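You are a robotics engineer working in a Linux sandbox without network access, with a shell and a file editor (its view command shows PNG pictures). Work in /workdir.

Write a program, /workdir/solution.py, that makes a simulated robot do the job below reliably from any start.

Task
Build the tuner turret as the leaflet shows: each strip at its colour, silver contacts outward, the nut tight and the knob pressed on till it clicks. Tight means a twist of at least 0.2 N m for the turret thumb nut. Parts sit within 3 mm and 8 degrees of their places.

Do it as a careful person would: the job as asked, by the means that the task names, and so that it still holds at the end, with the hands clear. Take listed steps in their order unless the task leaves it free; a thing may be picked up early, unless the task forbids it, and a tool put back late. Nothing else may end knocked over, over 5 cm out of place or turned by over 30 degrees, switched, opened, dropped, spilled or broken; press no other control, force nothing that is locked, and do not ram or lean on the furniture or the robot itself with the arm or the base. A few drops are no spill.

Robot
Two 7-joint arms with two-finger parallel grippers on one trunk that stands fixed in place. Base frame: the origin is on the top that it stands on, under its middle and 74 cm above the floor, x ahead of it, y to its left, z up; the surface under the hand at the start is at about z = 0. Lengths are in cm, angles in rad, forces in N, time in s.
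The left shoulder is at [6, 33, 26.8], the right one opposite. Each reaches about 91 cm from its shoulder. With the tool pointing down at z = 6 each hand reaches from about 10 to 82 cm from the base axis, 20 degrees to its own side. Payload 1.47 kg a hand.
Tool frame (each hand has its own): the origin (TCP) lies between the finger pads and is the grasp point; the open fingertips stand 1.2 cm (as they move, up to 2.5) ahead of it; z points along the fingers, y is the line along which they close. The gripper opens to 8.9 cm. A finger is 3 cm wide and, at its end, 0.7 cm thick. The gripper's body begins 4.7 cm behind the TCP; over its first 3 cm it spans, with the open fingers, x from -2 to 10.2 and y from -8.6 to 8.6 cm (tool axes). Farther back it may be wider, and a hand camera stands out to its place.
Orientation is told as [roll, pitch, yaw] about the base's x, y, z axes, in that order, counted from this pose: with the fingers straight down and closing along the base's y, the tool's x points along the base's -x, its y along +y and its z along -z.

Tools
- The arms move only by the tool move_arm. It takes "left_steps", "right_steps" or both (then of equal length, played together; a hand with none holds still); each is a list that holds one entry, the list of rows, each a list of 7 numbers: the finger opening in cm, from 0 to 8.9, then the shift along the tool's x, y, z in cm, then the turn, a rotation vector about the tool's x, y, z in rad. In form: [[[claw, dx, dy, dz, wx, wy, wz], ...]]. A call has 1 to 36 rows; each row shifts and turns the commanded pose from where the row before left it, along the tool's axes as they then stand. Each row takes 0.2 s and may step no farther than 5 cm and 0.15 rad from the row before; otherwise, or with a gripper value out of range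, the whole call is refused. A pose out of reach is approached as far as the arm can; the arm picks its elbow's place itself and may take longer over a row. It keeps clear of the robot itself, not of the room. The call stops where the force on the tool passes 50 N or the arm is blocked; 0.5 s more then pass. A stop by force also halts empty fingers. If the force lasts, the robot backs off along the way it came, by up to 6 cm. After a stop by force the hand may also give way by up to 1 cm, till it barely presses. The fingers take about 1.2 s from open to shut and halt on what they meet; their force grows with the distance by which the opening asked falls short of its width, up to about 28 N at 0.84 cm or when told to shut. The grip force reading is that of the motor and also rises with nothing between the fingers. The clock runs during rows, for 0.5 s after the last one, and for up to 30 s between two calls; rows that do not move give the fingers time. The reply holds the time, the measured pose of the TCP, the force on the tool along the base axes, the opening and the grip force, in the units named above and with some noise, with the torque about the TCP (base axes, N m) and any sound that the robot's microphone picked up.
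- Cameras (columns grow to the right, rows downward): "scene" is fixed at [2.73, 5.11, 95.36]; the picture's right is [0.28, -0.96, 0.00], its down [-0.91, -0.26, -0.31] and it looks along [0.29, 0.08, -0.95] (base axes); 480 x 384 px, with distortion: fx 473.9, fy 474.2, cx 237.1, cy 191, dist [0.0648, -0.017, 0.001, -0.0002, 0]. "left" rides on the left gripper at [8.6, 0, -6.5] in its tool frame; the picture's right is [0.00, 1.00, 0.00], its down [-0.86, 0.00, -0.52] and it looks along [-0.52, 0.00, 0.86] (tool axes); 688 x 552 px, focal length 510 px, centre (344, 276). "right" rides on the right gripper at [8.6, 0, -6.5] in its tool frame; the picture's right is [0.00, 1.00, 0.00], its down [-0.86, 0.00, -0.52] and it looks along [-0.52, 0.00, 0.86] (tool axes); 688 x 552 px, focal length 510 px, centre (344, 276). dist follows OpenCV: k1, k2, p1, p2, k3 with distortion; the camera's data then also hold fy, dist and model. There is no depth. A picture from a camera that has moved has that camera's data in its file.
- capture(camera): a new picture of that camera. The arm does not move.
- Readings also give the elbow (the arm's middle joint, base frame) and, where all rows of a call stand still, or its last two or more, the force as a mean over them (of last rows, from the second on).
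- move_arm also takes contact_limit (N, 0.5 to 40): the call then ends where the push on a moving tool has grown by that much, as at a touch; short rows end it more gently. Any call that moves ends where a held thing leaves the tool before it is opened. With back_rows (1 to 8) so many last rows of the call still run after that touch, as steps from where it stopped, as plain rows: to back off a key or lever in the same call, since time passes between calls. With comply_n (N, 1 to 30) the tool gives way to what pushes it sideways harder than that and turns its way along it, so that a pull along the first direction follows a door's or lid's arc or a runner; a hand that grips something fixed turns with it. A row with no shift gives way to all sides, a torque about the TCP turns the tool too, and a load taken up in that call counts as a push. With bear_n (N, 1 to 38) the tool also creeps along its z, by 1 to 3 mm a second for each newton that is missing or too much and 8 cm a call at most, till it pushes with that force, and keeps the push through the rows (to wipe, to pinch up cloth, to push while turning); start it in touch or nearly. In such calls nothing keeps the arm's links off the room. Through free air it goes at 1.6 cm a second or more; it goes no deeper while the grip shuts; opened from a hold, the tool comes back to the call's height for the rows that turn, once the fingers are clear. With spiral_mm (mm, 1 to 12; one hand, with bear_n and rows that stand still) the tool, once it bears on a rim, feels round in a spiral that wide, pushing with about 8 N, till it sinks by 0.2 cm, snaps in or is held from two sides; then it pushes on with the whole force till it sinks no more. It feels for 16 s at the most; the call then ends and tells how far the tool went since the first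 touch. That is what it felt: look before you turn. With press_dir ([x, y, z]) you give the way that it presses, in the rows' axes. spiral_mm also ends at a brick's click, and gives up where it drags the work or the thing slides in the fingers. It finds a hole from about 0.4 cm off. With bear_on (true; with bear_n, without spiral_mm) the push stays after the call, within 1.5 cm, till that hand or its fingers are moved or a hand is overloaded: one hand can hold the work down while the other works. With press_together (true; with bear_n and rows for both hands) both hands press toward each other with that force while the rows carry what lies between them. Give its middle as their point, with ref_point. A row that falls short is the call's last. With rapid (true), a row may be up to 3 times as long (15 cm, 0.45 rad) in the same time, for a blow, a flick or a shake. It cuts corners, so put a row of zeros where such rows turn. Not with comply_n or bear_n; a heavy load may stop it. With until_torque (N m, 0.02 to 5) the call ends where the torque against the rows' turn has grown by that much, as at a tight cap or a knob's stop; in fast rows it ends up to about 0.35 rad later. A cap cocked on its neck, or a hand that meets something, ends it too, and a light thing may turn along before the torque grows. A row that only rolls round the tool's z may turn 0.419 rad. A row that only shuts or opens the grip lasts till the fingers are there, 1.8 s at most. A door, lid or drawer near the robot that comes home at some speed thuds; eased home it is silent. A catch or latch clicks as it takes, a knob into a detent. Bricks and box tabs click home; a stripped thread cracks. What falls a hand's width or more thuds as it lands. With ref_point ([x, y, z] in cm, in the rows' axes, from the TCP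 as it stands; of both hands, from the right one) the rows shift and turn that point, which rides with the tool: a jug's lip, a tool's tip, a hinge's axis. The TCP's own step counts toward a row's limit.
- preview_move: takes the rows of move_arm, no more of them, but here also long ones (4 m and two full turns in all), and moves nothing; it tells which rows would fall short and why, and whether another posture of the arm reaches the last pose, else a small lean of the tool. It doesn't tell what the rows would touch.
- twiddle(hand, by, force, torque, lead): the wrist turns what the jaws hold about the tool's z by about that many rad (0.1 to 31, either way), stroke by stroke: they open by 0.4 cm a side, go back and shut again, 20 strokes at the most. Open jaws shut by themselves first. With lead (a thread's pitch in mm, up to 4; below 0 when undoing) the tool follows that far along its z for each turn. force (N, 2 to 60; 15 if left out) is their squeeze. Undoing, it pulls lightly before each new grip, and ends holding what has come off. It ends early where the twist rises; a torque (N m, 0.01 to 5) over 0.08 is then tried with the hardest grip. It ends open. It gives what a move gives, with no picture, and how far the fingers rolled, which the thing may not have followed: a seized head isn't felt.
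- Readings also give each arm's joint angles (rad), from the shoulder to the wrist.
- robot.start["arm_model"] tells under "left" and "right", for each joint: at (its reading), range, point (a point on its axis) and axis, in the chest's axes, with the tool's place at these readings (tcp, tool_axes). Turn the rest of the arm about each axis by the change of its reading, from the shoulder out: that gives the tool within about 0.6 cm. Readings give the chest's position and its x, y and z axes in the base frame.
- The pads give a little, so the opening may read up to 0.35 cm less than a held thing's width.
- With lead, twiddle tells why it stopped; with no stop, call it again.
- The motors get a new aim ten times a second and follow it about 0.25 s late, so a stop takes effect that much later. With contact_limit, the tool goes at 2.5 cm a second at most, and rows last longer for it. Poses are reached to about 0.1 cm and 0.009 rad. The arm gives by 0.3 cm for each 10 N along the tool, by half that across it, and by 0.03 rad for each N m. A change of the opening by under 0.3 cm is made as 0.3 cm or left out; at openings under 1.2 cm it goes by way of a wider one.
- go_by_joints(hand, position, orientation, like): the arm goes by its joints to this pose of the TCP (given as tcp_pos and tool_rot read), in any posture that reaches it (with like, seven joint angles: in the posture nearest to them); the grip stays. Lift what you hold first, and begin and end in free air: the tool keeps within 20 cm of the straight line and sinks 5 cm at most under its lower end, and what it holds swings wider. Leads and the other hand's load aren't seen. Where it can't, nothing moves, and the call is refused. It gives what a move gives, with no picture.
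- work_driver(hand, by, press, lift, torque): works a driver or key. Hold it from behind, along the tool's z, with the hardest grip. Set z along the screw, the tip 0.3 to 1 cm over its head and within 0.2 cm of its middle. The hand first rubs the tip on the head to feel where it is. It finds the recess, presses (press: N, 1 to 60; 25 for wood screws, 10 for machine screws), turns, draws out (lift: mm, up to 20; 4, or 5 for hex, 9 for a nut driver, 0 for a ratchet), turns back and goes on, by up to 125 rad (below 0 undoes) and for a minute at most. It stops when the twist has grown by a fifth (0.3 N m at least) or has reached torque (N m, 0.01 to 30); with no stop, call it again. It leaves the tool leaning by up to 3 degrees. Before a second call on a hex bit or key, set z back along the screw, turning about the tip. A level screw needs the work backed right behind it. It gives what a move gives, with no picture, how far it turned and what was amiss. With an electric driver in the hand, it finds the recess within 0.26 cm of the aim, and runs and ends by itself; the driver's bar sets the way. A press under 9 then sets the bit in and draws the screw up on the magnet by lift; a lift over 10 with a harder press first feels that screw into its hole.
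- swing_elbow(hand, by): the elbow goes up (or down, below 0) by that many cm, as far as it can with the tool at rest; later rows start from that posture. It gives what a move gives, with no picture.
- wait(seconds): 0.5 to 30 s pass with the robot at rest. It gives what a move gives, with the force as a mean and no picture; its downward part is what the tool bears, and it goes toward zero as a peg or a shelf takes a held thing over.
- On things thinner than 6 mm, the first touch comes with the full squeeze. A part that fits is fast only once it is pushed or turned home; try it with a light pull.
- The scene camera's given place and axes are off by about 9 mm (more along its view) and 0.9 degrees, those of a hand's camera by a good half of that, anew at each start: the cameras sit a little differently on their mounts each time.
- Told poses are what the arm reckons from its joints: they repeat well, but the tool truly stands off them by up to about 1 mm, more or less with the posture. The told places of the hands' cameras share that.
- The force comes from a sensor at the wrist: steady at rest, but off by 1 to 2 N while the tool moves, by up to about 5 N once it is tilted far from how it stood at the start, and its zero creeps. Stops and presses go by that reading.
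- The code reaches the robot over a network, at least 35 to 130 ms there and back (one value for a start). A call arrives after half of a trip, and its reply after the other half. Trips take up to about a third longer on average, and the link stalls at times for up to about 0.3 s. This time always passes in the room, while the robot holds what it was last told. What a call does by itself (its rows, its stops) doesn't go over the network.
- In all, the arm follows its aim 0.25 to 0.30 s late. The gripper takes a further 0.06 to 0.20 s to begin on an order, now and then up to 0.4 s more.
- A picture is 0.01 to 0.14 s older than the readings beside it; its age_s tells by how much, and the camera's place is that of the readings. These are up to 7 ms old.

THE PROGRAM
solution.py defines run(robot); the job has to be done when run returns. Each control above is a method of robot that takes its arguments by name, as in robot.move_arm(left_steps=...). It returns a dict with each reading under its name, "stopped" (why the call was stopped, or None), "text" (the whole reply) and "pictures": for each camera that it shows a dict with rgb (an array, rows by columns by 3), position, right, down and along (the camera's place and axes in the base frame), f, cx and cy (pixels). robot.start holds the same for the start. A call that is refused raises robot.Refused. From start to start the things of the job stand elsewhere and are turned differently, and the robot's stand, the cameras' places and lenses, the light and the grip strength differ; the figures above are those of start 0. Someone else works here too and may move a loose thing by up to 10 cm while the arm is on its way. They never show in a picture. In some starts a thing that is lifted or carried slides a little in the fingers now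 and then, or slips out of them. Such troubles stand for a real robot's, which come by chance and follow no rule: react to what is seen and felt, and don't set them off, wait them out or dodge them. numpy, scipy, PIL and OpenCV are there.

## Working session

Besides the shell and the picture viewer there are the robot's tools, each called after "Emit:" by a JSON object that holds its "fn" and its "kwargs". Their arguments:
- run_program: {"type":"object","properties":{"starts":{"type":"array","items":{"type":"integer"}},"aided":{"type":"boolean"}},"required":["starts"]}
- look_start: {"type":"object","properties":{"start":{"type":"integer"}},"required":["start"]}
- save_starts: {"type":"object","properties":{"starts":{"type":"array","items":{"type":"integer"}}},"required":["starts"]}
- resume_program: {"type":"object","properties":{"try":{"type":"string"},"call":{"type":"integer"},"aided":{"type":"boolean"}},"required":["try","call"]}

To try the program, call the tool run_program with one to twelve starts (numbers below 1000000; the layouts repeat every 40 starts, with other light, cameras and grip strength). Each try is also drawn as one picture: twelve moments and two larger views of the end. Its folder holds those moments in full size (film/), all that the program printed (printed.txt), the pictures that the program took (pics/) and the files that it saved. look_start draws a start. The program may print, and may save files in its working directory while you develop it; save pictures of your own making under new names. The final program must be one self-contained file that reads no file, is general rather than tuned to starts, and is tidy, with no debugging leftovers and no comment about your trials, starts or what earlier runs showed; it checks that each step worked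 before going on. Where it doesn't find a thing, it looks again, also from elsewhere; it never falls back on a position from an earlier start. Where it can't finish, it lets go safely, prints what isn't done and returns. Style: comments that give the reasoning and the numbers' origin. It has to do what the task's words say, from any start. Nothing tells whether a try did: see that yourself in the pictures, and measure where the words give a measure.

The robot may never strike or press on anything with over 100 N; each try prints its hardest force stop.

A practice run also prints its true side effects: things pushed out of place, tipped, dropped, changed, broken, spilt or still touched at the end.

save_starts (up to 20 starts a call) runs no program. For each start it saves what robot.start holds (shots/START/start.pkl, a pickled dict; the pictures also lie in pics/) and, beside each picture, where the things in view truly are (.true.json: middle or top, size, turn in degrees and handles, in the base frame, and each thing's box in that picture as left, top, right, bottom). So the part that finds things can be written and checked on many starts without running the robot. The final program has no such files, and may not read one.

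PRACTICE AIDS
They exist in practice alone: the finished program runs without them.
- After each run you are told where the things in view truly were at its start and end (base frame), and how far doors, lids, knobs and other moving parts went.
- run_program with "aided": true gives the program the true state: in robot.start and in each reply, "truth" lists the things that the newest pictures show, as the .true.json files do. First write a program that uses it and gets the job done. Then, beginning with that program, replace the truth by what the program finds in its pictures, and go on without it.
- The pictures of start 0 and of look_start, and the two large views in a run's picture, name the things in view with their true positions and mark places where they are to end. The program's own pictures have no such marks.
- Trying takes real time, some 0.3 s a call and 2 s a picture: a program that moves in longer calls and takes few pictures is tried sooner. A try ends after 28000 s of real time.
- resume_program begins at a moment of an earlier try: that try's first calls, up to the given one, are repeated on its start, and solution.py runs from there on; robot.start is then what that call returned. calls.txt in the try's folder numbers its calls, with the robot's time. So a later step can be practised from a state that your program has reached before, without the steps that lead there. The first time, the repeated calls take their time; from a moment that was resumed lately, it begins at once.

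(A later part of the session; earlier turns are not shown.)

```bash
cd /workdir && cat src/d_view.py src/e_more.py
```

```text
# ---------------------------------------------------------------------------------------------
# Pictures from the hand cameras.
# ---------------------------------------------------------------------------------------------

CAMERA_PLACE = np.array([8.6, 0.0, -6.5])
CAMERA_TILT = np.arcsin(0.517)              # the camera looks this far in from the tool's z
CAMERA_AXES = turn(1, -CAMERA_TILT) @ turn(2, PI / 2)


BENCH = np.array([85.0, 100.0, 84.0])       # the bench's green, to which all pictures are balanced


class Camera:
    """What has been learnt about one hand camera."""

    def __init__(self):
        self.mount = np.zeros(6)    # how far it sits off its told mounting: shift (tool axes), turn (its own)
        self.gain = np.ones(3)      # takes out its brightness and colour cast

    def balance(self, image):
        red, green, blue = image[::4, ::4].reshape(-1, 3).T + 3
        greenish = (np.abs(np.log(green * green / (red * blue)) - 0.36) < 0.12) & (green > np.maximum(red, 30))
        if greenish.mean() > 0.08:
            self.gain = BENCH / np.median(image[::4, ::4].reshape(-1, 3)[greenish], 0)
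        return (image * self.gain).astype(np.float32)


class View:
    """One picture and the tool pose it was taken from. A better calibration improves it later on."""

    def __init__(self, picture, tool_place, lens, opening):
        self.image = lens.balance(cv2.GaussianBlur(picture["rgb"].astype(np.float32), (0, 0), 0.7))
        self.size = np.array(self.image.shape[1::-1])
        self.focal, self.centre = picture["f"], np.array([picture["cx"], picture["cy"]]) - 0.5
        told = Rotation.from_matrix(np.array([picture["right"], picture["down"], picture["along"]]).T)
        self.tool_place, self.tool_axes = np.array(tool_place, float), told.as_matrix() @ CAMERA_AXES.T
        self.lens, self.opening = lens, opening

    @cached_property
    def tint(self):
        """log(green / red) and log(green / blue) of each pixel, which shadows leave as they are."""
        logs = np.log(cv2.GaussianBlur(self.image, (0, 0), 0.6) + 3)
        return logs[..., 1:2] - logs[..., ::2]

    @cached_property
    def bench(self):
        """1 where the bare bench shows, else 0."""
        off = self.tint - np.log(BENCH[1] / BENCH[::2]) + 0.006
        return ((np.abs(off.sum(-1)) < 0.13) & (np.abs(off[..., 0] - off[..., 1]) < 0.13)
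                & (self.image[..., 1] > 28) & (self.image[..., 1] < 190)).astype(np.float32)

    @cached_property
    def fingers(self):
        """1 where the hand's own fingers fill the picture."""
        mask = np.zeros(self.image.shape[:2], np.uint8)
        w, tip = self.opening / 2, reach_of_tips(self.opening)
        # Half the width, outer side, rear and front of the pad, of its backing and of the knuckle.
        for half, outer, rear, front in ((1.55, 0.8, -5.6, 0.1), (0.9, 1.55, -6.0, -0.8), (1.6, 2.6, -7.0, -4.3)):
            for side in (1, -1):
                box = np.array([(x, side * (w + y), tip + z) for x in (-half, half)
                                for y in (-0.03, outer) for z in (rear, front)])
                corners = self.pixels(self.tool_place + box @ self.tool_axes.T)
                cv2.fillConvexPoly(mask, cv2.convexHull(np.round(corners).astype(np.int32)), 1)
        # Before the calibration the fingers may show 30 pixels off.
        return cv2.dilate(mask, np.ones((5, 5) if self.lens.mount.any() else (61, 61), np.uint8))

    def camera(self):
        return (self.tool_place + self.tool_axes @ (CAMERA_PLACE + self.lens.mount[:3]),
                self.tool_axes @ CAMERA_AXES @ rotation(self.lens.mount[3:]))

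    def pixels(self, points):
        place, axes = self.camera()
        local = (points - place) @ axes
        return self.centre + self.focal * local[..., :2] / np.maximum(local[..., 2:], 0.1)

    def points(self, pixels, z):
        """Where the rays through these pixels meet the level z."""
        place, axes = self.camera()
        flat = (np.asarray(pixels, float) - self.centre) / self.focal
        rays = np.concatenate([flat, np.ones(flat.shape[:-1] + (1,))], -1) @ axes.T
        return place + rays * (z - place[2]) / np.minimum(rays[..., 2:], -1e-3)

    def sample(self, pixels, image=None):
        image = self.image if image is None else image
        flat = np.asarray(pixels, np.float32).reshape(-1, 2)
        padded = np.resize(flat, (len(flat) // 1000 + 1, 1000, 2))      # remap wants short sides
        values = cv2.remap(image, padded, None, cv2.INTER_LINEAR, borderMode=cv2.BORDER_REPLICATE)
        return values.reshape((-1,) + image.shape[2:])[:len(flat)].reshape(pixels.shape[:-1] + image.shape[2:])

    def shows(self, pixels):
        """Which of these pixels lie in the picture and beside the fingers."""
        return ((pixels > 3) & (pixels < self.size - 4)).all(-1) & (self.sample(pixels, self.fingers) == 0)

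    def edges(self, pixels, normals, reach):
        """How far along each normal the likeliest edge lies, how strong it is and whether there is one."""
        steps = np.arange(-reach - 1, reach + 1.01, 0.5)
        across = pixels[:, None] + normals[:, None] * steps[:, None]
        sideways = normals[:, None, ::-1] * [-1, 1]
        profile = sum(self.sample(across + k * sideways) for k in (-1, 0, 1)) / 3
        slope, steps = norm(profile[:, 2:] - profile[:, :-2]), steps[1:-1]
        best = (slope * np.exp(-0.5 * (steps / reach) ** 2))[:, 1:-1].argmax(1) + 1
        before, peak, after = (slope[np.arange(len(best)), best + k] for k in (-1, 0, 1))
        offset = steps[best] + 0.25 * (before - after) / np.minimum(before - 2 * peak + after, -1e-6)
        return offset, peak, (peak >= before) & (peak >= after) & (peak > 4)


def edge_pixels(view, points, tangents):
    pixels = view.pixels(points)
    along = view.pixels(points + 0.01 * tangents) - pixels
    return pixels, along[..., ::-1] * [1, -1] / (norm(along)[..., None] + 1e-12)


def fit(views, model, guess, reaches=(6, 4, 2.5, 2), doubt=None):
    """Adjusts a model's numbers till its edges lie on those in the pictures.

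    model(numbers, view) gives edge points, their tangents and which of them nothing hides; `doubt`
    is how far each number may be from its guess. Returns the numbers and the share of the edge
    points in sight that were met to within a pixel."""
    guess = numbers = np.array(guess, float)
    for reach in reaches:
        marks, in_sight = [], 0
        for view in views:
            points, tangents, free = model(numbers, view)
            pixels, normals = edge_pixels(view, points, tangents)
            offset, _, found = view.edges(pixels, normals, reach)
            free = free & view.shows(pixels)
            in_sight += free.sum()
            use = free & found
            marks.append((use, normals[use], (pixels + normals * offset[:, None])[use]))
        if sum(use.sum() for use, _, _ in marks) < 12:
            return numbers, 0.0

        def misses(trial):
            return np.concatenate([((view.pixels(model(trial, view)[0][use]) - marked) * normals).sum(1)
                                   for view, (use, normals, marked) in zip(views, marks)])

        def residuals(trial):
            miss, scale = misses(trial), max(0.4, reach / 5)
            soft = np.sign(miss) * scale * np.sqrt(np.log1p((miss / scale) ** 2))   # stray edges count little
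            return soft if doubt is None else np.r_[soft, (trial - guess) / doubt]

        numbers = least_squares(residuals, numbers, x_scale="jac", max_nfev=8).x
    return numbers, (np.abs(misses(numbers)) < 1.0).sum() / in_sight


def sweep(view, points, tangents, shifts):
    """For each shift of these edge points, how well they lie on edges in the picture (0 to 1)."""
    pixels, normals = edge_pixels(view, points + shifts[:, None], tangents)
    slope = norm(view.sample(pixels + normals) - view.sample(pixels - normals))
    shown = view.shows(pixels)
    return (shown * slope / (slope + 15)).sum(1) / np.maximum(shown.sum(1), 0.4 * len(points))


def grid(reach, step):
    """Shifts along the bench that fill a square."""
    ticks = np.arange(-round(reach / step), round(reach / step) + 1) * step
    return np.stack(np.broadcast_arrays(ticks[:, None], ticks[None], 0.0), -1)


def circle(radius, z, count, x=0.0):
    angles = np.arange(count) * 2 * PI / count
    out = np.c_[np.cos(angles), np.sin(angles), np.zeros(count)]
    return radius * out + [x, 0, z], np.cross(UP, out)


def line(start, end, count):
    start, end = np.array(start, float), np.array(end, float)
    share = (np.arange(count) + 1.0)[:, None] / (count + 1)
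    return start + share * (end - start), np.tile((end - start) / norm(end - start), (count, 1))


def rectangle(x, y, z, half_x, half_y, count):
    corners = [(x + a * half_x, y + b * half_y, z) for a, b in ((-1, -1), (1, -1), (1, 1), (-1, 1))]
    return joined(*(line(corners[k - 1], corners[k], count) for k in range(4)))


def joined(*outlines):
    return tuple(np.vstack(arrays) for arrays in zip(*outlines))


def placed(outline, place, R):
    return outline[0] @ R.T + place, outline[1] @ R.T


def hidden(points, eye, centre, cylinders):
    """Which points upright cylinders (radius, low, high) about `centre` hide from the eye."""
    ray = eye - points
    nearest = ((centre[:2] - points[..., :2]) * ray[..., :2]).sum(-1) / (norm(ray[..., :2]) ** 2 + 1e-9)
    result = np.zeros(points.shape[:-1], bool)
    for radius, low, high in cylinders:
        enter, leave = (np.clip((centre[2] + z - points[..., 2]) / ray[..., 2], 0, 1) for z in (low, high))
        closest = points[..., :2] + np.clip(nearest, enter, leave)[..., None] * ray[..., :2]
        result |= (leave > enter + 1e-4) & (norm(closest - centre[:2]) < radius)
    return result


def look_pose(target, distance, yaw, slant=0.0, spin=0.0):
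    """The tool pose in which the camera looks at `target`, `slant` off the vertical toward `yaw`.

    `spin` turns the hand about the line of sight."""
    R = tool_axes(yaw, CAMERA_TILT - slant) @ rotation(spin * CAMERA_AXES[:, 2])
    return target - R @ (distance * CAMERA_AXES[:, 2] + CAMERA_PLACE), R


def find_wall(view):
    """The y at which the green bench meets the brown wall on its left, or None."""
    red, green = view.image[..., 0], view.image[..., 1]
    bench = cv2.erode((green > 1.06 * red).astype(np.uint8), np.ones((5, 5), np.uint8)) > 0
    wood = cv2.blur((red > 1.2 * green).astype(np.float32), (15, 1)) > 0.9
    rows, columns = np.nonzero(bench[:, :-16] & ~bench[:, 1:-15] & wood[:, 16:])
    y = view.points(np.c_[columns + 2.5, rows], 0.0)[:, 1]
    y = y[(y > SHOULDER["left"][1] + 8) & (y < 120)]
    if len(y) < 60:
        return None
    support = (np.abs(y[:, None] - y[None]) < 1.0).sum(1)
    return float(np.median(y[np.abs(y - y[support.argmax()]) < 1.0])) if support.max() >= 60 else None
# ---------------------------------------------------------------------------------------------
# A strip that has slipped out of the fingers may lie or lean anywhere, or have fallen into a hole.
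# ---------------------------------------------------------------------------------------------

# Its shape about its middle, as boxes (low corner, high corner): head, neck, board, foot and coil.
STRIP_BOXES = np.array([[(-0.6, -0.6, 2.0), (0.6, 0.6, 3.4)], [(-0.1, -0.6, 1.4), (0.6, 0.6, 2.0)],
                        [(0.3, -0.6, -2.6), (0.6, 0.6, 1.4)], [(-0.1, -0.57, -3.38), (0.55, 0.57, -2.6)],
                        [(-0.05, -0.21, -2.6), (0.3, 0.21, 1.4)]])
SHAFT = 0.25                # the shaft's middle lies this far ahead of the head's
STRIP_CLOUD = np.random.default_rng(0).uniform(-1, 1, (500, 3)) * [1.15, 1.15, 3.9]
# The tilt and the height of the middle with which it rests on a flat. With its contacts up, its foot droops.
RESTS = [((0.0, 3.4), (1.5, 0.41) if side == 2 else (PI / 2, 0.6)) for side in range(4)]

# What it may lie on: the bench, the block's top and its side, and the drum's base.
GROUNDS = np.array([(100, 118, 99), (165, 128, 86), (70, 57, 34), (185, 177, 155)])
LAMPS = np.array([1.05, 1.0, 0.93])
SHADE, GLARE = np.array(list(product(np.geomspace(0.3, 1.2, 7), (0, 10, 22, 36, 54, 78)))).T[..., None]

# `pose` is x, y and z of the middle, then yaw and tilt; `side` counts quarter turns about the strip's length.
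Sighting = namedtuple("Sighting", "score pose side hole")
Hole = namedtuple("Hole", "place yaw rim")


def box_edges(low, high):
    corners = [np.where(corner, high, low) for corner in product((0, 1), repeat=3)]
    return joined(*(line(a, b, int(norm(b - a) / 0.4)) for a, b in product(corners, corners) if (a != b).sum() == 1 == (a < b).sum()))


STRIP_EDGES = joined(*(box_edges(*box) for box in STRIP_BOXES[:4]),
                     *(line((0.1, y, -2.6), (0.1, y, 1.4), 12) for y in (-0.22, 0.22)),
                     *(placed(circle(0.12, 0, 4), [0.66, 0, z], turn(1, PI / 2)) for z in np.linspace(-2.25, 0.65, 6)))


def strip_axes(poses, side):
    return turn(2, poses[..., 3]) @ turn(1, poses[..., 4]) @ turn(2, side * PI / 2)


def likeness(view, name):
    """For each pixel, the chance that it shows this colour, in some shade and glare, and no other."""
    def traits(rgb):
        return np.concatenate([hue(rgb) / 0.05, np.log(rgb.mean(-1, keepdims=True) + 20) / 0.15], -1).astype(np.float32)

    def misfit(rgb, gloss):
        looks = traits(SHADE * rgb + gloss * GLARE * LAMPS)
        rarity = ((np.log(SHADE / 0.8) / 0.6) ** 2 + (GLARE / 50) ** 2)[:, 0].astype(np.float32)
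        return (norm(looks) ** 2 + rarity - 2 * seen @ looks.T).min(-1) + norm(seen) ** 2

    seen = traits(view.image)
    strips = {other: misfit(rgb * LAMPS, 1.0) for other, rgb in COLOURS.items()}
    own = strips.pop(name)
    rivals = np.min([misfit(ground, 0.4) for ground in GROUNDS] + [rival + 3 for rival in strips.values()], 0)
    chance = expit((np.minimum(rivals, 14) - own) / 2) * (view.fingers == 0)
    chance[[0, -1]] = chance[:, [0, -1]] = 0
    return chance.astype(np.float32)


def clearance(points, solids):
    return np.min([points[..., 2]] + [solid.distance(points) for solid in solids], 0)


def strip_hints(views, chances, near, reach, solids):
    """The middles and directions of the likeliest sticks that start at a head-sized patch of the colour."""
    def narrow(blur, spread):
        maps = []
        for view, chance in zip(views, chances):
            cm = view.focal / norm(view.camera()[0] - near)
            grown, wide = (np.ones((2 * int(radius * cm) + 1,) * 2, np.uint8) for radius in (spread, 0.9 + blur + spread))
            chance = cv2.dilate(cv2.GaussianBlur(chance, (0, 0), blur * cm), grown)
            maps.append(np.sqrt(cv2.morphologyEx(chance, cv2.MORPH_TOPHAT, wide)))
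        return maps

    def agreed(points, maps):
        values = np.array([view.sample(view.pixels(points), image) for view, image in zip(views, maps)])
        return 0.6 * values.mean(0) + 0.4 * values.min(0)

    cells = grid(reach, 0.3)[:, :, None] + at_height(near, 0) + np.arange(0.3, 9.6, 0.3)[:, None] * UP
    patches = agreed(cells, narrow(0.3, 0.0))
    peaks = (patches == maximum_filter(patches, 3)) & (patches > 0.1)
    heads = cells[peaks][np.argsort(-patches[peaks])]
    heads = (heads[clearance(heads, solids) > 0.2][:80, None] + np.outer([-0.4, 0, 0.4], UP)).reshape(-1, 3)
    if not len(heads):
        return
    ways = np.array([np.sin(tilt) * heading(yaw) + np.cos(tilt) * UP for tilt in np.arange(12) * PI / 18
                     for yaw in np.linspace(0, 2 * PI, int(60 * np.sin(tilt)) + 1, endpoint=False)])
    sticks = heads[:, None, None] - ways[:, None] * np.linspace(0, 5.6, 10)[:, None]
    scores = (agreed(sticks, narrow(0.1, 0.15)) * (clearance(sticks, solids) > 0.15)).mean(-1)
    middles = heads[:, None] - 2.7 * ways
    for _ in range(8):
        i, j = np.unravel_index(scores.argmax(), scores.shape)
        yield middles[i, j], ways[j]
        scores[norm(middles - middles[i, j]) < 1.2] = 0


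def strip_scores(views, chances, poses, side, edge_weight, rim=-np.inf):
    """How well the strip's colour (up to 1) and its edges (up to their weight) fit at nearly equal poses.
    Only what stands above the height `rim` counts."""
    def entries(points, shrink):
        """How far behind each point the line of sight enters each box."""
        ends = (STRIP_BOXES + [[shrink], [-shrink]] - points[:, None, None]) / (sight + 1e-9)
        enter, leave = ends.min(2).max(-1), ends.max(2).min(-1)
        return np.where(enter < leave, enter, np.inf)

    mean, turned, total = poses.mean(0), strip_axes(poses, side).swapaxes(1, 2), 0
    R, (points, tangents) = strip_axes(mean, side), STRIP_EDGES
    cloud = STRIP_CLOUD[mean[2] + STRIP_CLOUD @ R[2] > rim]
    for view, chance in zip(views, chances):
        sight = (mean[:3] - view.camera()[0]) @ R
        enter = entries(cloud, 0.0)
        coloured = np.isfinite(enter.min(1)) & (enter.argmin(1) < 4)
        weights = (coloured - coloured.mean()) / (coloured.var() + 1e-3) / len(cloud)
        total = total + view.sample(view.pixels(cloud @ turned + poses[:, None, :3]), chance) @ weights
        if edge_weight:
            free = (entries(points, 0.04).min(1) > 0) & (mean[2] + points @ R[2] > rim)
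            pixels, normals = edge_pixels(view, points[free] @ turned + poses[:, None, :3], tangents[free] @ turned)
            slope = norm(view.sample(pixels + normals) - view.sample(pixels - normals))
            total = total + edge_weight * (view.shows(pixels) * slope / (slope + 15)).mean(1)
    return total / len(views)


def settle(poses, side, solids):
    """Makes the poses that nearly rest on a flat do so, and tells which they are."""
    level = np.max([solid.top * (solid.distance(poses[:, :3] * [1, 1, 0]) < 0) for solid in solids if solid.top <= BLOCK_TOP], 0)
    resting = np.zeros(len(poses), bool)
    for tilt, height in RESTS[side]:
        close = (np.abs(poses[:, 4] - tilt) < 0.12) & (np.abs(poses[:, 2] - level - height) < 0.35)
        poses[close, 2], poses[close, 4] = level[close] + height, tilt
        resting |= close
    return resting


def find_strip(views, strip, near, reach, solids, holes):
    """The best Sighting within `reach` of `near`, or in one of the holes. Below 1.3 it is none."""
    chances, rng = [likeness(view, STRIPS[strip.slot]) for view in views], np.random.default_rng(0)

    def rate(poses, side, hole, edge_weight):
        if hole:                            # upright, it shows little of its colour: print, and the wood's glow
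            return strip_scores(views, chances, poses, side, edge_weight, hole.rim + 0.3) + 0.2
        bonus = 0.1 * settle(poses, side, solids)
        core = np.array([(0, 0, 2.7), (SHAFT, 0, 0), (SHAFT, 0, -2.4)]) @ strip_axes(poses, side).swapaxes(1, 2)
        sunk = np.clip(0.25 - clearance(core + poses[:, None, :3], solids), 0, 0.25).sum(1)
        return strip_scores(views, chances, poses, side, edge_weight) + bonus - sunk

    def improved(sighting, spread, edge_weight):
        _, pose, side, hole = sighting
        freedom = [0.3, 0.3, 0, 0, 0] if hole else [1, 1, 1.5, 0.3 / max(abs(np.sin(pose[4])), 0.15), 0.4]
        poses = pose + spread * rng.normal(size=(120, 5)) * freedom
        best = poses[np.argsort(-rate(poses, side, hole, edge_weight))[:6]].mean(0, keepdims=True)
        return Sighting(rate(best, side, hole, edge_weight)[0], best[0], side, hole)

    tries = [Sighting(0, np.r_[middle, np.arctan2(way[1], way[0]), np.arccos(way[2])], side, None)
             for middle, along in strip_hints(views, chances, near, reach, solids) for way in (along, -along) for side in range(4)]
    tries += [Sighting(0, np.r_[hole.place + 3.4 * UP, hole.yaw, 0], 0, hole) for hole in holes]
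    # The colour draws a pose in from afar, and the edges make it exact.
    for spread, edge_weight, kept in ((0.35, 0, 32), (0.25, 0, 20), (0.18, 0.5, 12), (0.14, 1, 8), (0.1, 1.5, 6),
                                      (0.07, 2, 4), (0.05, 2, 4), (0.03, 2, 4)):
        tries = sorted((improved(sighting, spread, edge_weight) for sighting in tries), key=lambda s: -s.score)[:kept]
    log("strip", [(round(s.score, 2), s.side, s.pose.round(2), bool(s.hole)) for s in tries])
    return tries[0]


# Where the fingers can take it (head, middle, foot, or end to end): the point, the axis they close on, the width there.
STRIP_GRIPS = [((0, 0, 2.7), 1, 1.2), ((0, 0, 2.7), 0, 1.2), ((0.2, 0, -0.4), 1, 1.2), ((0.3, 0, -0.4), 0, 0.7),
               ((0.2, 0, -2.9), 1, 1.15), ((0.25, 0, -2.9), 0, 0.7), ((0.2, 0, 0), 2, 6.8)]
# How far that point may lie off the pads' middle line and behind their tips, and the share of a head that the pads then miss.
BITES = np.array(list(product(np.linspace(-1.5, 1.5, 11), [0], (0.8, 0.55, 0.42, 0.33, 0.24, 0.15))))
BITE_LACKS = 1 - np.minimum((2.2 - np.abs(BITES[:, 0])) / 1.6, 1) * (BITES[:, 2] + 0.6) / 1.4 + 0.02 * np.abs(BITES[:, 0])


def finger_points(opening):
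    """Points all over both fingers' pads and their backing, in the tool's frame."""
    one = np.array(list(product(np.linspace(-1.5, 1.5, 5), (0, 0.7), range(5))) + list(product((-0.9, 0, 0.9), (1.4,), range(1, 5))))
    one = one * [1, 1, -1] + [0, opening / 2, reach_of_tips(opening)]
    return np.vstack([one, one * [1, -1, 1]])


def strip_grips(middle, R, solids):
    """Yields the tool poses in which the fingers get round a strip, each with its row of STRIP_GRIPS, what
    its bite lacks, and by how much the pads are out of true with the strip."""
    solids = [solid for solid in solids if solid.distance(middle) < 12]
    for grip, sign, lean, skew in product(range(len(STRIP_GRIPS)), (1, -1), np.arange(-3, 4) * PI / 12, (0, 0.35, -0.35)):
        point, axis, width = STRIP_GRIPS[grip]
        y = sign * R[:, axis]
        if abs(y[2]) > 0.6 or (skew and axis == 2):
            continue
        z = (y * y[2] - UP) / np.sqrt(1 - y[2] ** 2)
        axes = rotation(skew * R[:, 2]) @ np.c_[np.cross(y, z), y, z] @ turn(1, lean)
        fingers = np.vstack([finger_points(width), finger_points(width + 1.0)]) @ axes.T
        places = middle + R @ point + (BITES - [0, 0, reach_of_tips(width)]) @ axes.T
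        lacks = np.where(clearance(places[:, None] + fingers, solids).min(1) > 0.12, BITE_LACKS, np.inf)
        if np.isfinite(lacks.min()):
            yield (places[lacks.argmin()], axes), grip, lacks.min(), abs(skew)
```

```bash
cd /workdir && cat src/e_find.py
```

```text
# ---------------------------------------------------------------------------------------------
# The things of the job and how they are found. Sizes were measured in close pictures.
# ---------------------------------------------------------------------------------------------

# Channels 2 to 13, as they follow each other clockwise round the drum.
COLOURS = {"red": (190, 45, 45), "orange": (225, 120, 35), "yellow": (225, 195, 45), "green": (45, 140, 65),
           "blue": (40, 85, 190), "purple": (115, 55, 165), "grey": (135, 140, 145), "white": (230, 230, 225),
           "brown": (105, 65, 40), "black": (30, 30, 32), "pink": (230, 130, 175), "teal": (35, 160, 160)}
STRIPS = list(COLOURS)
SLOT_ANGLES = -np.arange(12) * PI / 6       # from the red slot, whose direction is the drum's yaw
DOTS, PATCHES = (2.2, 7.88), (5.6, 1.35)    # radius and height of the drum's two rings of colours
DRUM_TOP, SPINDLE_TOP = 7.85, 16.2
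DRUM_BODY = [(4.55, 1.5, 7.6), (0.75, 7.9, 9.7), (0.48, 7.9, 16.3)]
_SECTOR = joined(circle(0.41, DOTS[1], 12, DOTS[0]), rectangle(PATCHES[0], 0, PATCHES[1], 0.805, 1.005, 3),
                 rectangle(3.51, 0, DRUM_TOP, 0.44, 0.64, 2))
DRUM_EDGES = joined(*(placed(_SECTOR, 0, R) for R in turn(2, SLOT_ANGLES)))

# The part of the bench that the arms can work on, as a map with squares of MAP_STEP.
MAP_STEP = 0.2
MAP = grid(64, MAP_STEP)[90:485] + [30, 18, 0]


def hue(rgb):
    """Two numbers for a colour's hue and strength; glare, which adds white, hardly turns them."""
    rgb = np.asarray(rgb, np.float32)
    red, green, blue = rgb[..., 0], rgb[..., 1], rgb[..., 2]
    return np.stack([red - green, 0.58 * (red + green) - 1.15 * blue], -1) / (rgb.mean(-1, keepdims=True) + 40)


def ring_scores(view, area, ring, yaws):
    """How well a ring of the twelve colours fits at each yaw and each square of a map."""
    radius, z = ring
    pixels = view.pixels(area + z * UP)
    seen = cv2.blur(hue(view.sample(pixels)) * view.shows(pixels)[..., None], (3, 3))
    power = (seen ** 2).sum(-1)
    wanted = hue(list(COLOURS.values()))
    wanted = (wanted - wanted.mean(0)) / np.linalg.norm(wanted - wanted.mean(0))
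    step, scores = area[1, 0, 0] - area[0, 0, 0], []
    for yaw in yaws:
        match, total = 0, 0.1
        for colour, angle in zip(wanted, yaw + SLOT_ANGLES):
            shift = tuple(-np.round(radius * heading(angle)[:2] / step).astype(int))
            match, total = match + np.roll(seen @ colour, shift, (0, 1)), total + np.roll(power, shift, (0, 1))
        scores.append(np.maximum(match / np.sqrt(total), 0))
    return np.array(scores, np.float32)


def find_drum(views):
    """The drum's rough place and yaw, or None. Both rings have to agree: the leaflet shows one, too."""
    yaws, total = np.arange(36) * PI / 18, 0
    for view in views:
        dots, patches = (np.array([cv2.dilate(s, np.ones((7, 7))) for s in ring_scores(view, MAP, ring, yaws)])
                         for ring in (DOTS, PATCHES))
        total = total + (dots * patches) ** 2
    total = np.array([cv2.blur(s, (7, 7)) for s in total])
    k, i, j = np.unravel_index(total.argmax(), total.shape)
    log("drum score", total.max())
    return np.r_[MAP[i, j, :2], yaws[k]] if total.max() > 0.12 else None


def drum_model(drum, view, cover=()):
    centre = at_height(drum, 0)
    points, tangents = placed(DRUM_EDGES, centre, turn(2, drum[2]))
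    return points, tangents, ~hidden(points, view.camera()[0], centre, DRUM_BODY + list(cover))


def calibrate(views, drum):
    """Finds how a hand's camera sits, and the drum's exact pose, from views all round the drum."""
    lens, doubt = views[0].lens, np.array([2, 2, 0.2, 0.5, 0.5, 0.5, 0.01, 0.01, 0.01])
    area, sightings = grid(9, 0.1) + at_height(drum, 0), []
    for view in views:
        for ring in (DOTS, PATCHES):
            scores = cv2.GaussianBlur(ring_scores(view, area, ring, [drum[2]])[0], (0, 0), 2)[65:-65, 65:-65]
            if scores.max() > 0.55:
                peak = scores > scores.max() - 0.05
                sightings.append((view, ring[1], view.pixels(area[65:-65, 65:-65][peak].mean(0) + ring[1] * UP)))

    def centre_misses(numbers):
        lens.mount = numbers[3:]
        misses = [(view.pixels(at_height(numbers, z)) - pixel) / 2 for view, z, pixel in sightings]
        return np.concatenate(misses + [(numbers - np.r_[drum, np.zeros(6)]) / doubt])

    def model(numbers, view):
        lens.mount = numbers[3:]
        return drum_model(numbers, view)

    numbers = least_squares(centre_misses, np.r_[drum, np.zeros(6)], loss="soft_l1").x
    log("coarse calibration", len(sightings), numbers)
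    # The centres say little of the yaw; the edges do, once it is within about two degrees.
    numbers[2] = max(drum[2] + np.arange(-8, 9) * 0.02, key=lambda yaw: sum(
        sweep(view, *model(np.r_[numbers[:2], yaw, numbers[3:]], view)[:2], np.zeros((1, 3)))[0] for view in views))
    numbers, support = fit(views, model, numbers, (8, 6, 4, 2.5, 2), doubt)
    lens.mount = numbers[3:]
    log("calibration", numbers.round(3).tolist(), support)
    return numbers[:3], support


def sight_drum(view, drum):
    """The drum's x and y as this one view shows them; they differ from `drum` by the arm's own error."""
    points, tangents, free = drum_model(drum, view)
    shifts = grid(0.25, 0.05).reshape(-1, 3)
    guess = drum[:2] + shifts[sweep(view, points[free], tangents[free], shifts).argmax(), :2]
    place, support = fit([view], lambda xy, v: drum_model(np.r_[xy, drum[2]], v), guess, (2.5, 2))
    log("drum seen", (place - drum[:2]).round(3), round(support, 2))
    return place if support > 0.25 else drum[:2]


def bench_map(views):
    """Which squares of the map some view shows as bare bench, and which as paper."""
    bare = paper = False
    for view in views:
        pixels = view.pixels(MAP)
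        shown, colour = view.shows(pixels), view.sample(pixels)
        bare = bare | (shown & (view.sample(pixels, view.bench) > 0.5))
        paper = paper | (shown & (colour.min(-1) > 75) & (norm(hue(colour)) < 0.2))
    bare = cv2.medianBlur(bare.astype(np.uint8), 3) > 0
    return bare, paper & ~bare


def map_values(image, points):
    index = np.round((points[..., :2] - MAP[0, 0, :2]) / MAP_STEP).astype(int)
    return image[np.clip(index[..., 0], 0, image.shape[0] - 1), np.clip(index[..., 1], 0, image.shape[1] - 1)]


LEAFLET_TOP = 30.0          # they are 26.5 cm tall


def find_leaflets(bare, paper):
    """The leaflets that stand at the back of the bench, as solids, from their bottom edges."""
    paper, found = paper.copy(), []
    depth, along = np.arange(33, 62, 0.4), np.arange(-70, 70, 0.5)
    for _ in range(2):
        best = 0, None, None
        for yaw in np.arange(-0.6, 0.61, 0.02):
            R = turn(2, yaw)
            edge = np.stack(np.broadcast_arrays(depth[:, None], along[None], 0.0), -1) @ R.T + [0, 10, 0]
            hits = (map_values(bare, edge - 0.5 * R[:, 0]) & map_values(paper, edge + 0.5 * R[:, 0])
                    & ~map_values(bare, edge + 7 * R[:, 0]) & (edge[..., 0] > 32))
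            k = hits.sum(1).argmax()
            if hits[k].sum() > best[0]:
                best = hits[k].sum(), yaw, edge[k], hits[k]
        if best[0] < (24 if not found else 8):
            break
        _, yaw, edge, hits = best
        # It may go on wherever the bench behind that line wasn't seen to be bare.
        piece = np.cumsum(map_values(bare, edge + 1.5 * heading(yaw)))
        ends = edge[piece == np.bincount(piece[hits]).argmax()][[0, -1]]
        solid = Solid(ends.mean(0) + 15 * heading(yaw), LEAFLET_TOP, half=(15, norm(ends[1] - ends[0]) / 2 + 1), yaw=yaw,
                      lean=0.42, gap=1.0)
        if solid.half[1] >= 12:
            found.append(solid)
        paper &= solid.distance(MAP) > 2
    return found


# The strips stand in a block, 3 by 4. In their own frame x points to the contacts and z up.
BLOCK_TOP, BLOCK_HALF, HEAD_TOP = 3.0, (7.0, 7.8), 7.3
SOCKETS = np.array([(x, y, 0.0) for x in (-5, 0, 5) for y in (-6, -2, 2, 6)])


def find_block(views, wall, filled=slice(None), facing=None):
    """The block's place and yaw, or None: it is the one wooden thing on the bench. Its outline is the same
    either way round, so the yaw is the one nearest to `facing` if that is known."""
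    best = None
    for view in views:
        pixels = view.pixels(MAP + BLOCK_TOP * UP)
        tint, light = view.sample(pixels, view.tint), view.sample(pixels)[..., 1]
        wood = view.shows(pixels) & (tint[..., 0] < -0.14) & (tint[..., 1] > 0.12) & (light > 30) & (MAP[..., 1] < wall - 2)
        wood = cv2.morphologyEx(wood.astype(np.uint8), cv2.MORPH_OPEN, np.ones((3, 3)))
        wood = cv2.morphologyEx(wood, cv2.MORPH_CLOSE, np.ones((7, 7)))
        for contour in cv2.findContours(wood, cv2.RETR_EXTERNAL, cv2.CHAIN_APPROX_SIMPLE)[0]:
            (j, i), sides, angle = cv2.minAreaRect(contour)
            short, long = np.sort(sides) * MAP_STEP
            full = cv2.contourArea(contour) * MAP_STEP ** 2 / (short * long + 1e-6)
            misfit = abs(short - 2 * BLOCK_HALF[0]) + abs(long - 2 * BLOCK_HALF[1])
            if full > 0.8 and misfit < 4 and (best is None or misfit < best[0]):
                best = misfit, view, MAP[0, 0] + np.array([i, j, 0]) * MAP_STEP, -np.radians(angle)
    if best is None:
        return None
    _, view, centre, yaw = best
    if facing is None:
        return align_block(view, np.r_[centre[:2], yaw], (0, PI / 2))
    return align_block(view, np.r_[centre[:2], facing + wrap(yaw - facing, PI / 2)], filled=filled)


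def block_edges(filled):
    heads = [rectangle(x, y, HEAD_TOP, 0.57, 0.57, 3) for x, y, _ in SOCKETS[filled]]
    return joined(rectangle(0, 0, BLOCK_TOP, *BLOCK_HALF, 14), *heads)


def align_block(view, block, turns=(0,), filled=slice(None)):
    """The pose near `block` at which the block's rim and the strips' heads best meet the picture's edges."""
    edges, best = block_edges(filled), (0, block)
    for reach, step, yaws in ((1.5, 0.15, np.add.outer(turns, np.arange(-3, 4) * 0.02).ravel()),
                              (0.16, 0.04, np.arange(-3, 4) * 0.005)):
        start, shifts, best = best[1], grid(reach, step).reshape(-1, 3), (0, best[1])
        for yaw in yaws:
            scores = sweep(view, *placed(edges, at_height(start, 0), turn(2, start[2] + yaw)), shifts)
            if scores.max() > best[0]:
                best = scores.max(), start + shifts[scores.argmax()] + [0, 0, yaw]
    log("block score", best[0])
    return best[1]


def head_colours(view, block):
    """The colours of the twelve heads' tops, read round the printed numbers, in even light."""
    R, centre = turn(2, block[2]), at_height(block, 0)
    rim = (SOCKETS[:, None] + rectangle(0, 0, HEAD_TOP, 0.45, 0.45, 7)[0]) @ R.T + centre
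    wood = (SOCKETS[:, None] + rectangle(0, 0, BLOCK_TOP, 1.6, 1.5, 7)[0]) @ R.T + centre
    light = np.median(view.sample(view.pixels(wood))[..., 1], 1)
    return np.median(view.sample(view.pixels(rim)), 1) * 100 / np.sqrt(light * np.median(light))[:, None]


def copper(view, block):
    """How much redder than their heads the strips' shafts are on the side that this view shows."""
    R, centre = turn(2, block[2]), at_height(block, 0)
    side = np.sign((view.camera()[0] - centre) @ R[:, 0])
    shafts, heads = ((SOCKETS[:, None] + line((side * x, 0, low), (side * x, 0, high), 12)[0]) @ R.T + centre
                     for x, low, high in ((0.2, 3.2, 4.4), (0.6, 6.3, 7.1)))
    red = [hue(view.sample(view.pixels(points)).mean(1)).sum(-1) for points in (shafts, heads)]
    return side, np.maximum(red[0] - red[1], 0).mean()


def read_block(views, block):
    """From views of its front or back: the block's yaw toward the contacts, and the socket of each colour."""
    # The back of a strip shows its copper coil, with a redness of about 0.5; the front has about 0.1.
    if sum(side * (redness - 0.3) for side, redness in (copper(view, block) for view in views)) > 0:
        block = block + [0, 0, PI]
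    wanted, costs = np.array(list(COLOURS.values()), float), 0
    for view in views:
        seen = head_colours(view, block)
        lightness = np.log(wanted.mean(1) + 30)[:, None] - np.log(seen.mean(1) + 30)
        costs = costs + norm(hue(wanted)[:, None] - hue(seen)) ** 2 + 0.5 * (lightness - lightness.mean()) ** 2
    log("block", block, [np.round(copper(view, block), 2) for view in views], linear_sum_assignment(costs)[1])
    return block, linear_sum_assignment(costs)[1]


class Thing:
    """Something to be fitted. Its place is the middle of its underside."""

    def __init__(self, name, height, radius, width, tips, seat):
        self.name, self.height, self.radius = name, height, radius
        self.width = width      # across it where the fingers take it
        self.tips = tips        # height of the fingertips over its underside
        self.seat = seat        # height of its underside in the finished turret
        self.place, self.yaw = None, 0.0
        self.misses = []        # where it was looked for in vain


class Strip(Thing):
    def __init__(self, slot):
        super().__init__(STRIPS[slot] + " strip", 6.8, 0.6, 1.2, 5.75, 2.8)
        self.slot = slot


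class Part(Thing):
    """A round part: upright cylinders (radius, low, high), and the circles (radius, z) seen from above."""

    def __init__(self, name, body, bore, circles, width, tips, seat):
        super().__init__(name, body[-1][2], body[0][0], width, tips, seat)
        self.body, self.bore, self.circles = body, bore, circles
        self.view = None        # the picture in which it was found


PLATE = Part("retaining plate", [(3.0, 0, 0.2), (1.1, 0.2, 1.4)], 0.43, [(3.0, 0.2), (1.1, 1.4), (0.48, 1.4)], 2.15, 0.45, 9.7)
STAR = Part("detent star", [(2.0, 0, 0.25), (1.0, 0.25, 1.2)], 0.43, [(1.0, 1.2), (0.47, 1.2)], 1.85, 0.45, 11.0)
COLLAR = Part("nylon collar", [(0.8, 0, 1.0)], 0.43, [(0.8, 1.0), (0.44, 1.0)], 1.55, 0.25, 12.2)
NUT = Part("thumb nut", [(1.28, 0.3, 1.3)], 0.4, [(1.27, 1.3), (0.44, 1.3)], 2.6, 0.5, 13.2)
KNOB = Part("knob", [(1.9, 0, 0.2), (1.42, 0.2, 2.0)], 0.0, [(1.9, 0.1), (1.12, 2.0)], 2.9, 0.7, 14.8)
PARTS = [PLATE, STAR, COLLAR, NUT, KNOB]


def toothiness(view, place):
    """How strongly the outline round this place on the bench has the star's twelve teeth."""
    points = np.array([circle(radius, 0.15, 144)[0] for radius in (1.92, 2.0, 2.08)]) + place
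    return abs(np.fft.rfft(view.sample(view.pixels(points), view.bench).mean(0))[12]) / 72


def match_part(view, part, place):
    """Slides the part's outline over the bench near `place`: the best score (up to 1) and where."""
    step, centre = 0.07, at_height(place, 0)
    near, eye = grid(part.radius + 1.2, step) + centre, view.camera()[0]
    slack = 0.22 if part is STAR else 0.06 + norm(eye - centre) / view.focal / 2
    inner, outer, around = (hidden(near, eye, centre, [(r + more, low, high) for r, low, high in part.body])
                            for more in (-slack, slack, slack + 0.45))
    inner &= ~hidden(near, eye, centre, [(part.bore + 0.1, 0, part.height)]) if part.radius > 1 and part.bore else True
    rim = inner & ~hidden(near, eye, centre, [(r - slack - 0.3, low, high) for r, low, high in part.body])
    pixels = view.pixels(grid(part.radius + 1.9, step) + centre)
    bench = np.where(view.shows(pixels), view.sample(pixels, view.bench), 0.5).astype(np.float32)
    in_rim, in_core, beside = (cv2.matchTemplate(bench, np.float32(mask / max(mask.sum(), 1)), cv2.TM_CCORR)
                               for mask in (rim, inner, around & ~outer))
    scores = beside - in_rim - 2 * in_core * (part is not COLLAR)
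    peak = np.argwhere(scores > scores.max() - 0.015).mean(0)
    place = centre[:2] + (peak - (np.array(scores.shape) - 1) / 2) * step
    score, toothed = scores.max(), toothiness(view, at_height(place, 0))
    if part is STAR:
        score -= 2 * max(0, 0.3 - toothed)
    if part is KNOB:
        score -= 2 * max(0, toothed - 0.12)
    return score, place


def spot_part(view, part):
    """All that looks like this part in a view, as (score, place)."""
    pixels = view.pixels(MAP + 0.5 * UP)
    bench = np.where(view.shows(pixels), view.sample(pixels, view.bench), 0.5).astype(np.float32)
    radius = norm(grid(part.radius + 1.2, MAP_STEP))
    inside = (radius > part.bore) & (radius < part.radius)
    around = (radius > part.radius + 0.4) & (radius < part.radius + 1.2)
    scores = cv2.filter2D(bench, -1, around / around.sum() - inside / inside.sum())
    peaks = (scores > 0.42) & (scores == cv2.dilate(scores, np.ones((11, 11))))
    return [match_part(view, part, place) for place in MAP[peaks]]


def clutter(view, part, yaw):
    """The share of the ground under the fingers that isn't bare when they take a part at this yaw."""
    ground = grid(2.4, 0.3).reshape(-1, 3)
    ground = ground[np.abs(ground[:, 0]) < 1.9]
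    ground[:, 1] += np.sign(ground[:, 1]) * part.width / 2
    ground = ground @ turn(2, yaw).T + part.place
    pixels = view.pixels(ground)
    itself = hidden(ground, view.camera()[0], part.place, [(r + 0.5, low, high) for r, low, high in part.body])
    return np.mean(view.shows(pixels) & ~itself & (view.sample(pixels, view.bench) < 0.5))


def part_model(part, place, R, view):
    """The part's circles with its underside at `place` and its axes at R."""
    points, tangents = joined(*(circle(radius, z, 40) for radius, z in part.circles))
    free = ~hidden(points + 0.12 * UP, (view.camera()[0] - place) @ R, np.zeros(3), part.body)
    return (*placed((points, tangents), place, R), free)


def star_edges():
    out, along = circle(1.0, 0.0, 144)
    wave = np.arange(144)[:, None] * PI / 6
    radius, slope = 2.055 + 0.165 * np.cos(wave), -12 * 0.165 * np.sin(wave)
    return radius * out + 0.25 * UP, (radius * along + slope * out) / np.hypot(radius, slope)


def fit_star(view, near):
    """The star's x and y and the yaw of one tooth, and how well they are borne out. Only its edges
    count, for it shines brighter or darker than what is under it as the light falls."""
    edges, shifts, yaws = star_edges(), grid(0.2, 0.05).reshape(-1, 3), np.arange(20) * PI / 120
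    scores = np.array([sweep(view, *placed(edges, near, turn(2, yaw)), shifts) for yaw in yaws])
    k, j = np.unravel_index(scores.argmax(), scores.shape)
    return fit([view], lambda pose, _: (*placed(edges, at_height(pose, near[2]), turn(2, pose[2])), True),
               np.r_[(near + shifts[j])[:2], yaws[k]], (3, 2))


def fit_part(view, part, near):
    """Fits an upright part's edges at the height of `near`: its x and y, and how well they are borne out."""
    if part is STAR:
        pose, support = fit_star(view, near)
        return pose[:2], support
    return fit([view], lambda xy, v: part_model(part, at_height(xy, near[2]), np.eye(3), v), near[:2], (4, 2.5, 2))


def find_part(view, part, near):
    """A close look at a part on the bench: its place, or None if it isn't within 0.7 cm of `near`."""
    score, place = match_part(view, part, near)
    exact, support = fit_part(view, part, at_height(place, 0))
    log("part", part.name, exact, round(score, 2), round(support, 2))
    return at_height(exact if support > 0.3 else place, 0) if score > 0.55 else None


HEAD_EDGES = rectangle(0, 0, 6.65, 0.57, 0.57, 8)       # the top of a strip's head, where its chamfer ends


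def find_head(view, near, yaw):
    """The place of an upright strip within 0.4 cm of `near`, or None."""
    # The lower edge of the head's side is part of the outline, or else the top's edges may be taken to lie there.
    x = 0.6 * np.sign((view.camera()[0] - near) @ heading(yaw))
    edges, shifts = joined(HEAD_EDGES, line((x, -0.6, 5.35), (x, 0.6, 5.35), 8)), grid(0.4, 0.05).reshape(-1, 3)
    scores = sweep(view, *placed(edges, near, turn(2, yaw)), shifts) - norm(shifts) ** 2
    pose, support = fit([view], lambda p, _: (*placed(edges, at_height(p, near[2]), turn(2, p[2])), True),
                        np.r_[(near + shifts[scores.argmax()])[:2], yaw], (2.5, 2), np.array([1, 1, 0.02]))
    log("head", pose - np.r_[near[:2], yaw], round(scores.max(), 2), round(support, 2))
    return pose[:2] if scores.max() > 0.35 else None


def head_lift(view, seat, yaw):
    """How far above its seat a strip stands in its slot."""
    shifts = (np.arange(-0.3, 2.5, 0.05)[:, None, None, None] * UP + grid(0.05, 0.05)).reshape(-1, 3)
    return shifts[sweep(view, *placed(HEAD_EDGES, seat, turn(2, yaw)), shifts).argmax(), 2]
```

```bash
cd /workdir && cat src/f_rig.py
```

```text
# ---------------------------------------------------------------------------------------------
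# The robot, with its commanded poses and what is known of the room.
# ---------------------------------------------------------------------------------------------

# An idle arm stands tall with its hand high in front; the left one leans away from the wall.
PARKING = {"left": np.array([-1.57, 0.25, 1.4, 0.7, 0.0, 1.3, 0.0]),
           "right": np.array([-0.1, -0.4, 0.0, 1.3, 0.0, 1.8, 0.0])}
LEG = np.array([0.45] * 6 + [1.0])      # over longer legs the robot may pick another posture than the one asked for
STILL = [0.0] * 6
AWKWARD = 4.0               # the cost of a tight posture or of turning the wrist over; plain moves cost 1 to 3

# A posture in which an arm may arrive at a pose; `choice` tells the caller which of its wishes that is.
Stop = namedtuple("Stop", "cost hand posture pose choice")


class Trouble(Exception):
    """A step didn't work out."""


class Setback(Trouble):
    """A step failed in a way that a new look and a new try may mend."""


class Slip(Setback):
    """A held thing is gone; `place` is where its underside was due by then."""

    def __init__(self, thing, place):
        super().__init__(f"the {thing.name} slipped out of the fingers")
        self.place = place


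def toil(start, goal):
    """The cost of going from one posture to others. Turning the wrist over swings the hand wide."""
    return norm((goal - start) * JOINT_WEIGHT) + AWKWARD * (goal[..., 5] * start[5] < 0)


class Rig:
    def __init__(self, robot):
        self.robot, self.now = robot, robot.start
        self.aim = {hand: self.pose(hand) for hand in HANDS}
        self.claw = {hand: min(8.9, self.opening(hand)) for hand in HANDS}
        self.holds = {}                     # what each hand carries
        self.lens = {hand: Camera() for hand in HANDS}
        self.parked = set()
        self.shunned = []                   # stops from which the hand didn't get down to a thing
        self.busy = "left"                  # the hand that travelled last
        self.way_up = UP                    # and the way by which it has to leave the work, for 1 cm up
        self.wall = None
        # Until the leaflet is found, all the room in which it may stand counts as taken.
        self.solids = {"leaflet": Solid((75, 0), LEAFLET_TOP, half=(38, 150), lean=0.4, gap=1.0)}

    def pose(self, hand):
        roll, pitch, yaw = self.now[hand + "_tool_rot"]
        return np.array(self.now[hand + "_tcp_pos"], float), tool_axes(yaw, pitch, roll)

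    def joints(self, hand):
        return np.array(self.now[hand + "_joint angles"]) * SIGN[hand]

    def opening(self, hand):
        return self.now[hand + "_opening"]

    def call(self, control, **arguments):
        """Works one of the robot's controls, and notices when a held thing is gone."""
        self.now = getattr(self.robot, control)(**arguments)
        for hand, hold in list(self.holds.items()):
            if self.opening(hand) < hold.thing.width - 0.5:
                del self.holds[hand]
                self.aim[hand] = self.pose(hand)
                raise Slip(hold.thing, hold.underside(self.pose(hand)))
        return self.now

    def view(self, hand, picture):
        return View(picture, self.pose(hand)[0], self.lens[hand], self.opening(hand))

    def look(self, hand):
        """A picture, taken once the arm has settled so that the pose read belongs to it."""
        self.call("wait", seconds=0.5)
        reply = self.robot.capture(camera=hand)
        keep(self, hand, reply)
        return self.view(hand, reply["pictures"][hand])

    # ----- Straight moves -----

    def rows(self, hand, rows, **options):
        """Plays rows and keeps track of the commanded pose, from which the next rows count."""
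        self.parked.discard(hand)
        self.claw[hand] = rows[-1][0]
        reply = self.call("move_arm", **{hand + "_steps": [[[float(v) for v in row] for row in rows]]}, **options)
        place, R = self.aim[hand]
        for row in rows:
            place, R = place + R @ row[1:4], R @ rotation(row[4:])
        self.aim[hand] = place, R
        if reply["stopped"] or "bear_n" in options or norm(self.pose(hand)[0] - place) > 0.5:
            self.aim[hand] = self.pose(hand)
        return reply

    def glide(self, hand, place, R=None, claw=None, step=3.0, **options):
        """Moves the tool along a straight line, in rows of `step` cm at most."""
        start, axes = self.aim[hand]
        shift = np.asarray(place, float) - start
        spin = np.zeros(3) if R is None else rotation_vector(axes.T @ R)
        count = int(np.clip(np.ceil(max(norm(shift) / step, norm(spin) / 0.12)), 1, 36))
        claw = self.claw[hand] if claw is None else claw
        return self.rows(hand, [[claw, *((axes @ rotation(spin * k / count)).T @ shift / count), *(spin / count)]
                                for k in range(count)], **options)

    def rise(self, hand):
        """Takes the hand up to where it and its load may travel."""
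        place, R = self.aim[hand]
        balls = self.tool_balls(hand)
        lift = TRAVEL_FLOOR + 0.6 - (place[2] + balls[:, :3] @ R[2] - balls[:, 3]).min()
        if lift > 2.5:
            self.glide(hand, place + 2 * self.way_up, step=1.0)     # gently while it is between other things
        if lift > 0.3:
            self.glide(hand, place + lift * self.way_up)
        self.way_up = UP

    def swivel(self, hand, angle):
        """Rolls the hand by this much, to the side with more room."""
        rolls = np.array([angle, -angle])
        spare = self.space(hand).margins(self.joints(hand) + rolls[:, None] * np.eye(7)[6], low=True).min(1)
        self.glide(hand, self.aim[hand][0], self.aim[hand][1] @ turn(2, rolls[spare.argmax()]))

    def grip(self, hand, claw):
        self.rows(hand, [[claw, *STILL]])
        return self.opening(hand)

    # ----- Ways through free air -----

    def tool_balls(self, hand):
        balls = hand_balls(min(8.9, self.opening(hand)))
        return np.vstack([balls, self.holds[hand].balls()]) if hand in self.holds else balls

    def space(self, hand, claw=None, planning=False, solids=None):
        """What this arm has to keep clear of; for `planning` the other arm counts as parked."""
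        other = other_hand(hand)
        centres, radii, _ = arm_balls(other, PARKING[other] if planning else self.joints(other), self.tool_balls(other))
        others = np.vstack([np.c_[centres[0], radii], column_balls(other)])
        return Space(hand, self.tool_balls(hand) if claw is None else hand_balls(claw), others, self.wall,
                     solids or list(self.solids.values()))

    def stops(self, hands, choices, claw=None, cost=0.0, roll=0.0, solids=None):
        """All postures that serve one of the choices; the less room they leave, the more they cost.

        Each choice is a list of tool poses: where to arrive, then where to go on to in straight lines."""
        found = []
        for hand in hands:
            space = self.space(hand, claw, True, solids)
            found += [Stop(cost + 0.4 * max(0, 3 - spare) + AWKWARD * (spare < 0.7), hand, q, poses[0], choice)
                      for choice, poses in choices.items() for q, spare in zip(*space.options(poses, roll)) if spare >= 0]
        return [stop._replace(cost=stop.cost + AWKWARD * sum(
            other.hand == stop.hand and norm(other.posture - stop.posture) < 0.9 for other in self.shunned)) for stop in found]

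    def travel(self, tiers, claw=None):
        """Takes a hand to the best stop that it can get to, and returns that stop or None.

        `tiers` yields lists of stops; a later one is only worked out if nothing good came before."""
        def effort(stop):
            share = 1.0 if stop.hand in self.holds else 0.6
            return stop.cost + share * toil(self.joints(stop.hand), stop.posture) + (other_hand(stop.hand) not in self.parked)

        stops, tries = [], 16
        for tier in chain(tiers, [None]):
            stops += tier or []
            while stops and tries:
                stop = min(stops, key=effort)
                if tier is not None and stop.cost >= AWKWARD:
                    break
                self.park(other_hand(stop.hand))
                if claw is not None and abs(claw - self.claw[stop.hand]) > 0.01:
                    self.grip(stop.hand, claw)
                log("travel", stop.hand, round(stop.cost, 1), round(effort(stop), 1), stop.posture)
                self.busy, start = stop.hand, self.joints(stop.hand)
                if self.go(stop.hand, stop.posture, stop.pose):
                    return stop
                tries -= 1
                if self.now["stopped"] or norm(self.joints(stop.hand) - start) < 0.05:
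                    stops = [s for s in stops if s.hand != stop.hand or norm(s.posture - stop.posture) > 0.5]
        return None

    def park(self, hand):
        for attempt in range(6):
            if hand in self.parked:
                return
            now = self.joints(hand)
            goal = np.r_[PARKING[hand][:6], np.clip(now[6], -2.5, 2.5) * (1 - attempt / 5)]
            if now[5] < 0 and attempt < 3:          # a wrist that is turned over may stay so
                goal[4:6] = 2.6 * np.sign(now[4]), -1.3
            if self.go(hand, goal, tool_pose(hand, goal)):
                self.parked.add(hand)
        if hand not in self.parked:
            raise Trouble(f"the {hand} arm can't get out of the way")

    def go(self, hand, goal, goal_pose):
        """Goes to a posture, in legs so short that the robot keeps to the planned way."""
        way = self.space(hand).route(self.joints(hand), goal)
        if way is None:
            log("no route")
            return False
        self.parked.discard(hand)
        legs = [q for a, b in zip(way, way[1:]) for q in np.linspace(a, b, int(np.abs((b - a) / LEG).max()) + 2)[1:]]
        return all(self.leg(hand, q, goal_pose if q is legs[-1] else tool_pose(hand, q)) for q in legs)

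    def leg(self, hand, q, pose, halvings=2):
        """Tells whether the arm got to this posture. A leg that is refused is often taken in halves."""
        try:
            reply = self.call("go_by_joints", hand=hand, position=pose[0].tolist(),
                              orientation=tool_angles(pose[1]).tolist(), like=(q * SIGN[hand]).tolist())
        except self.robot.Refused as refusal:
            log("refused", hand, self.joints(hand), q, refusal)
            half = (self.joints(hand) + q) / 2
            return (halvings > 0 and self.leg(hand, half, tool_pose(hand, half), halvings - 1)
                    and self.leg(hand, q, pose, halvings - 1))
        self.aim[hand] = self.pose(hand) if reply["stopped"] else pose
        log("leg", hand, "off", np.abs(self.joints(hand) - q).max().round(2), pose[0], self.space(hand).margins(self.joints(hand))[0].min().round(1))
        if reply["stopped"] and hand in self.holds:
            self.grip(hand, 0.0)            # shows whether the load is still there
        # With the wrist straight, joints 5 and 7 trade angles freely; so the links' places are compared.
        planned, reached = arm_balls(hand, np.array([q, self.joints(hand)]), hand_balls(0))[0]
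        return not reply["stopped"] and norm(reached - planned).max() < 5
```

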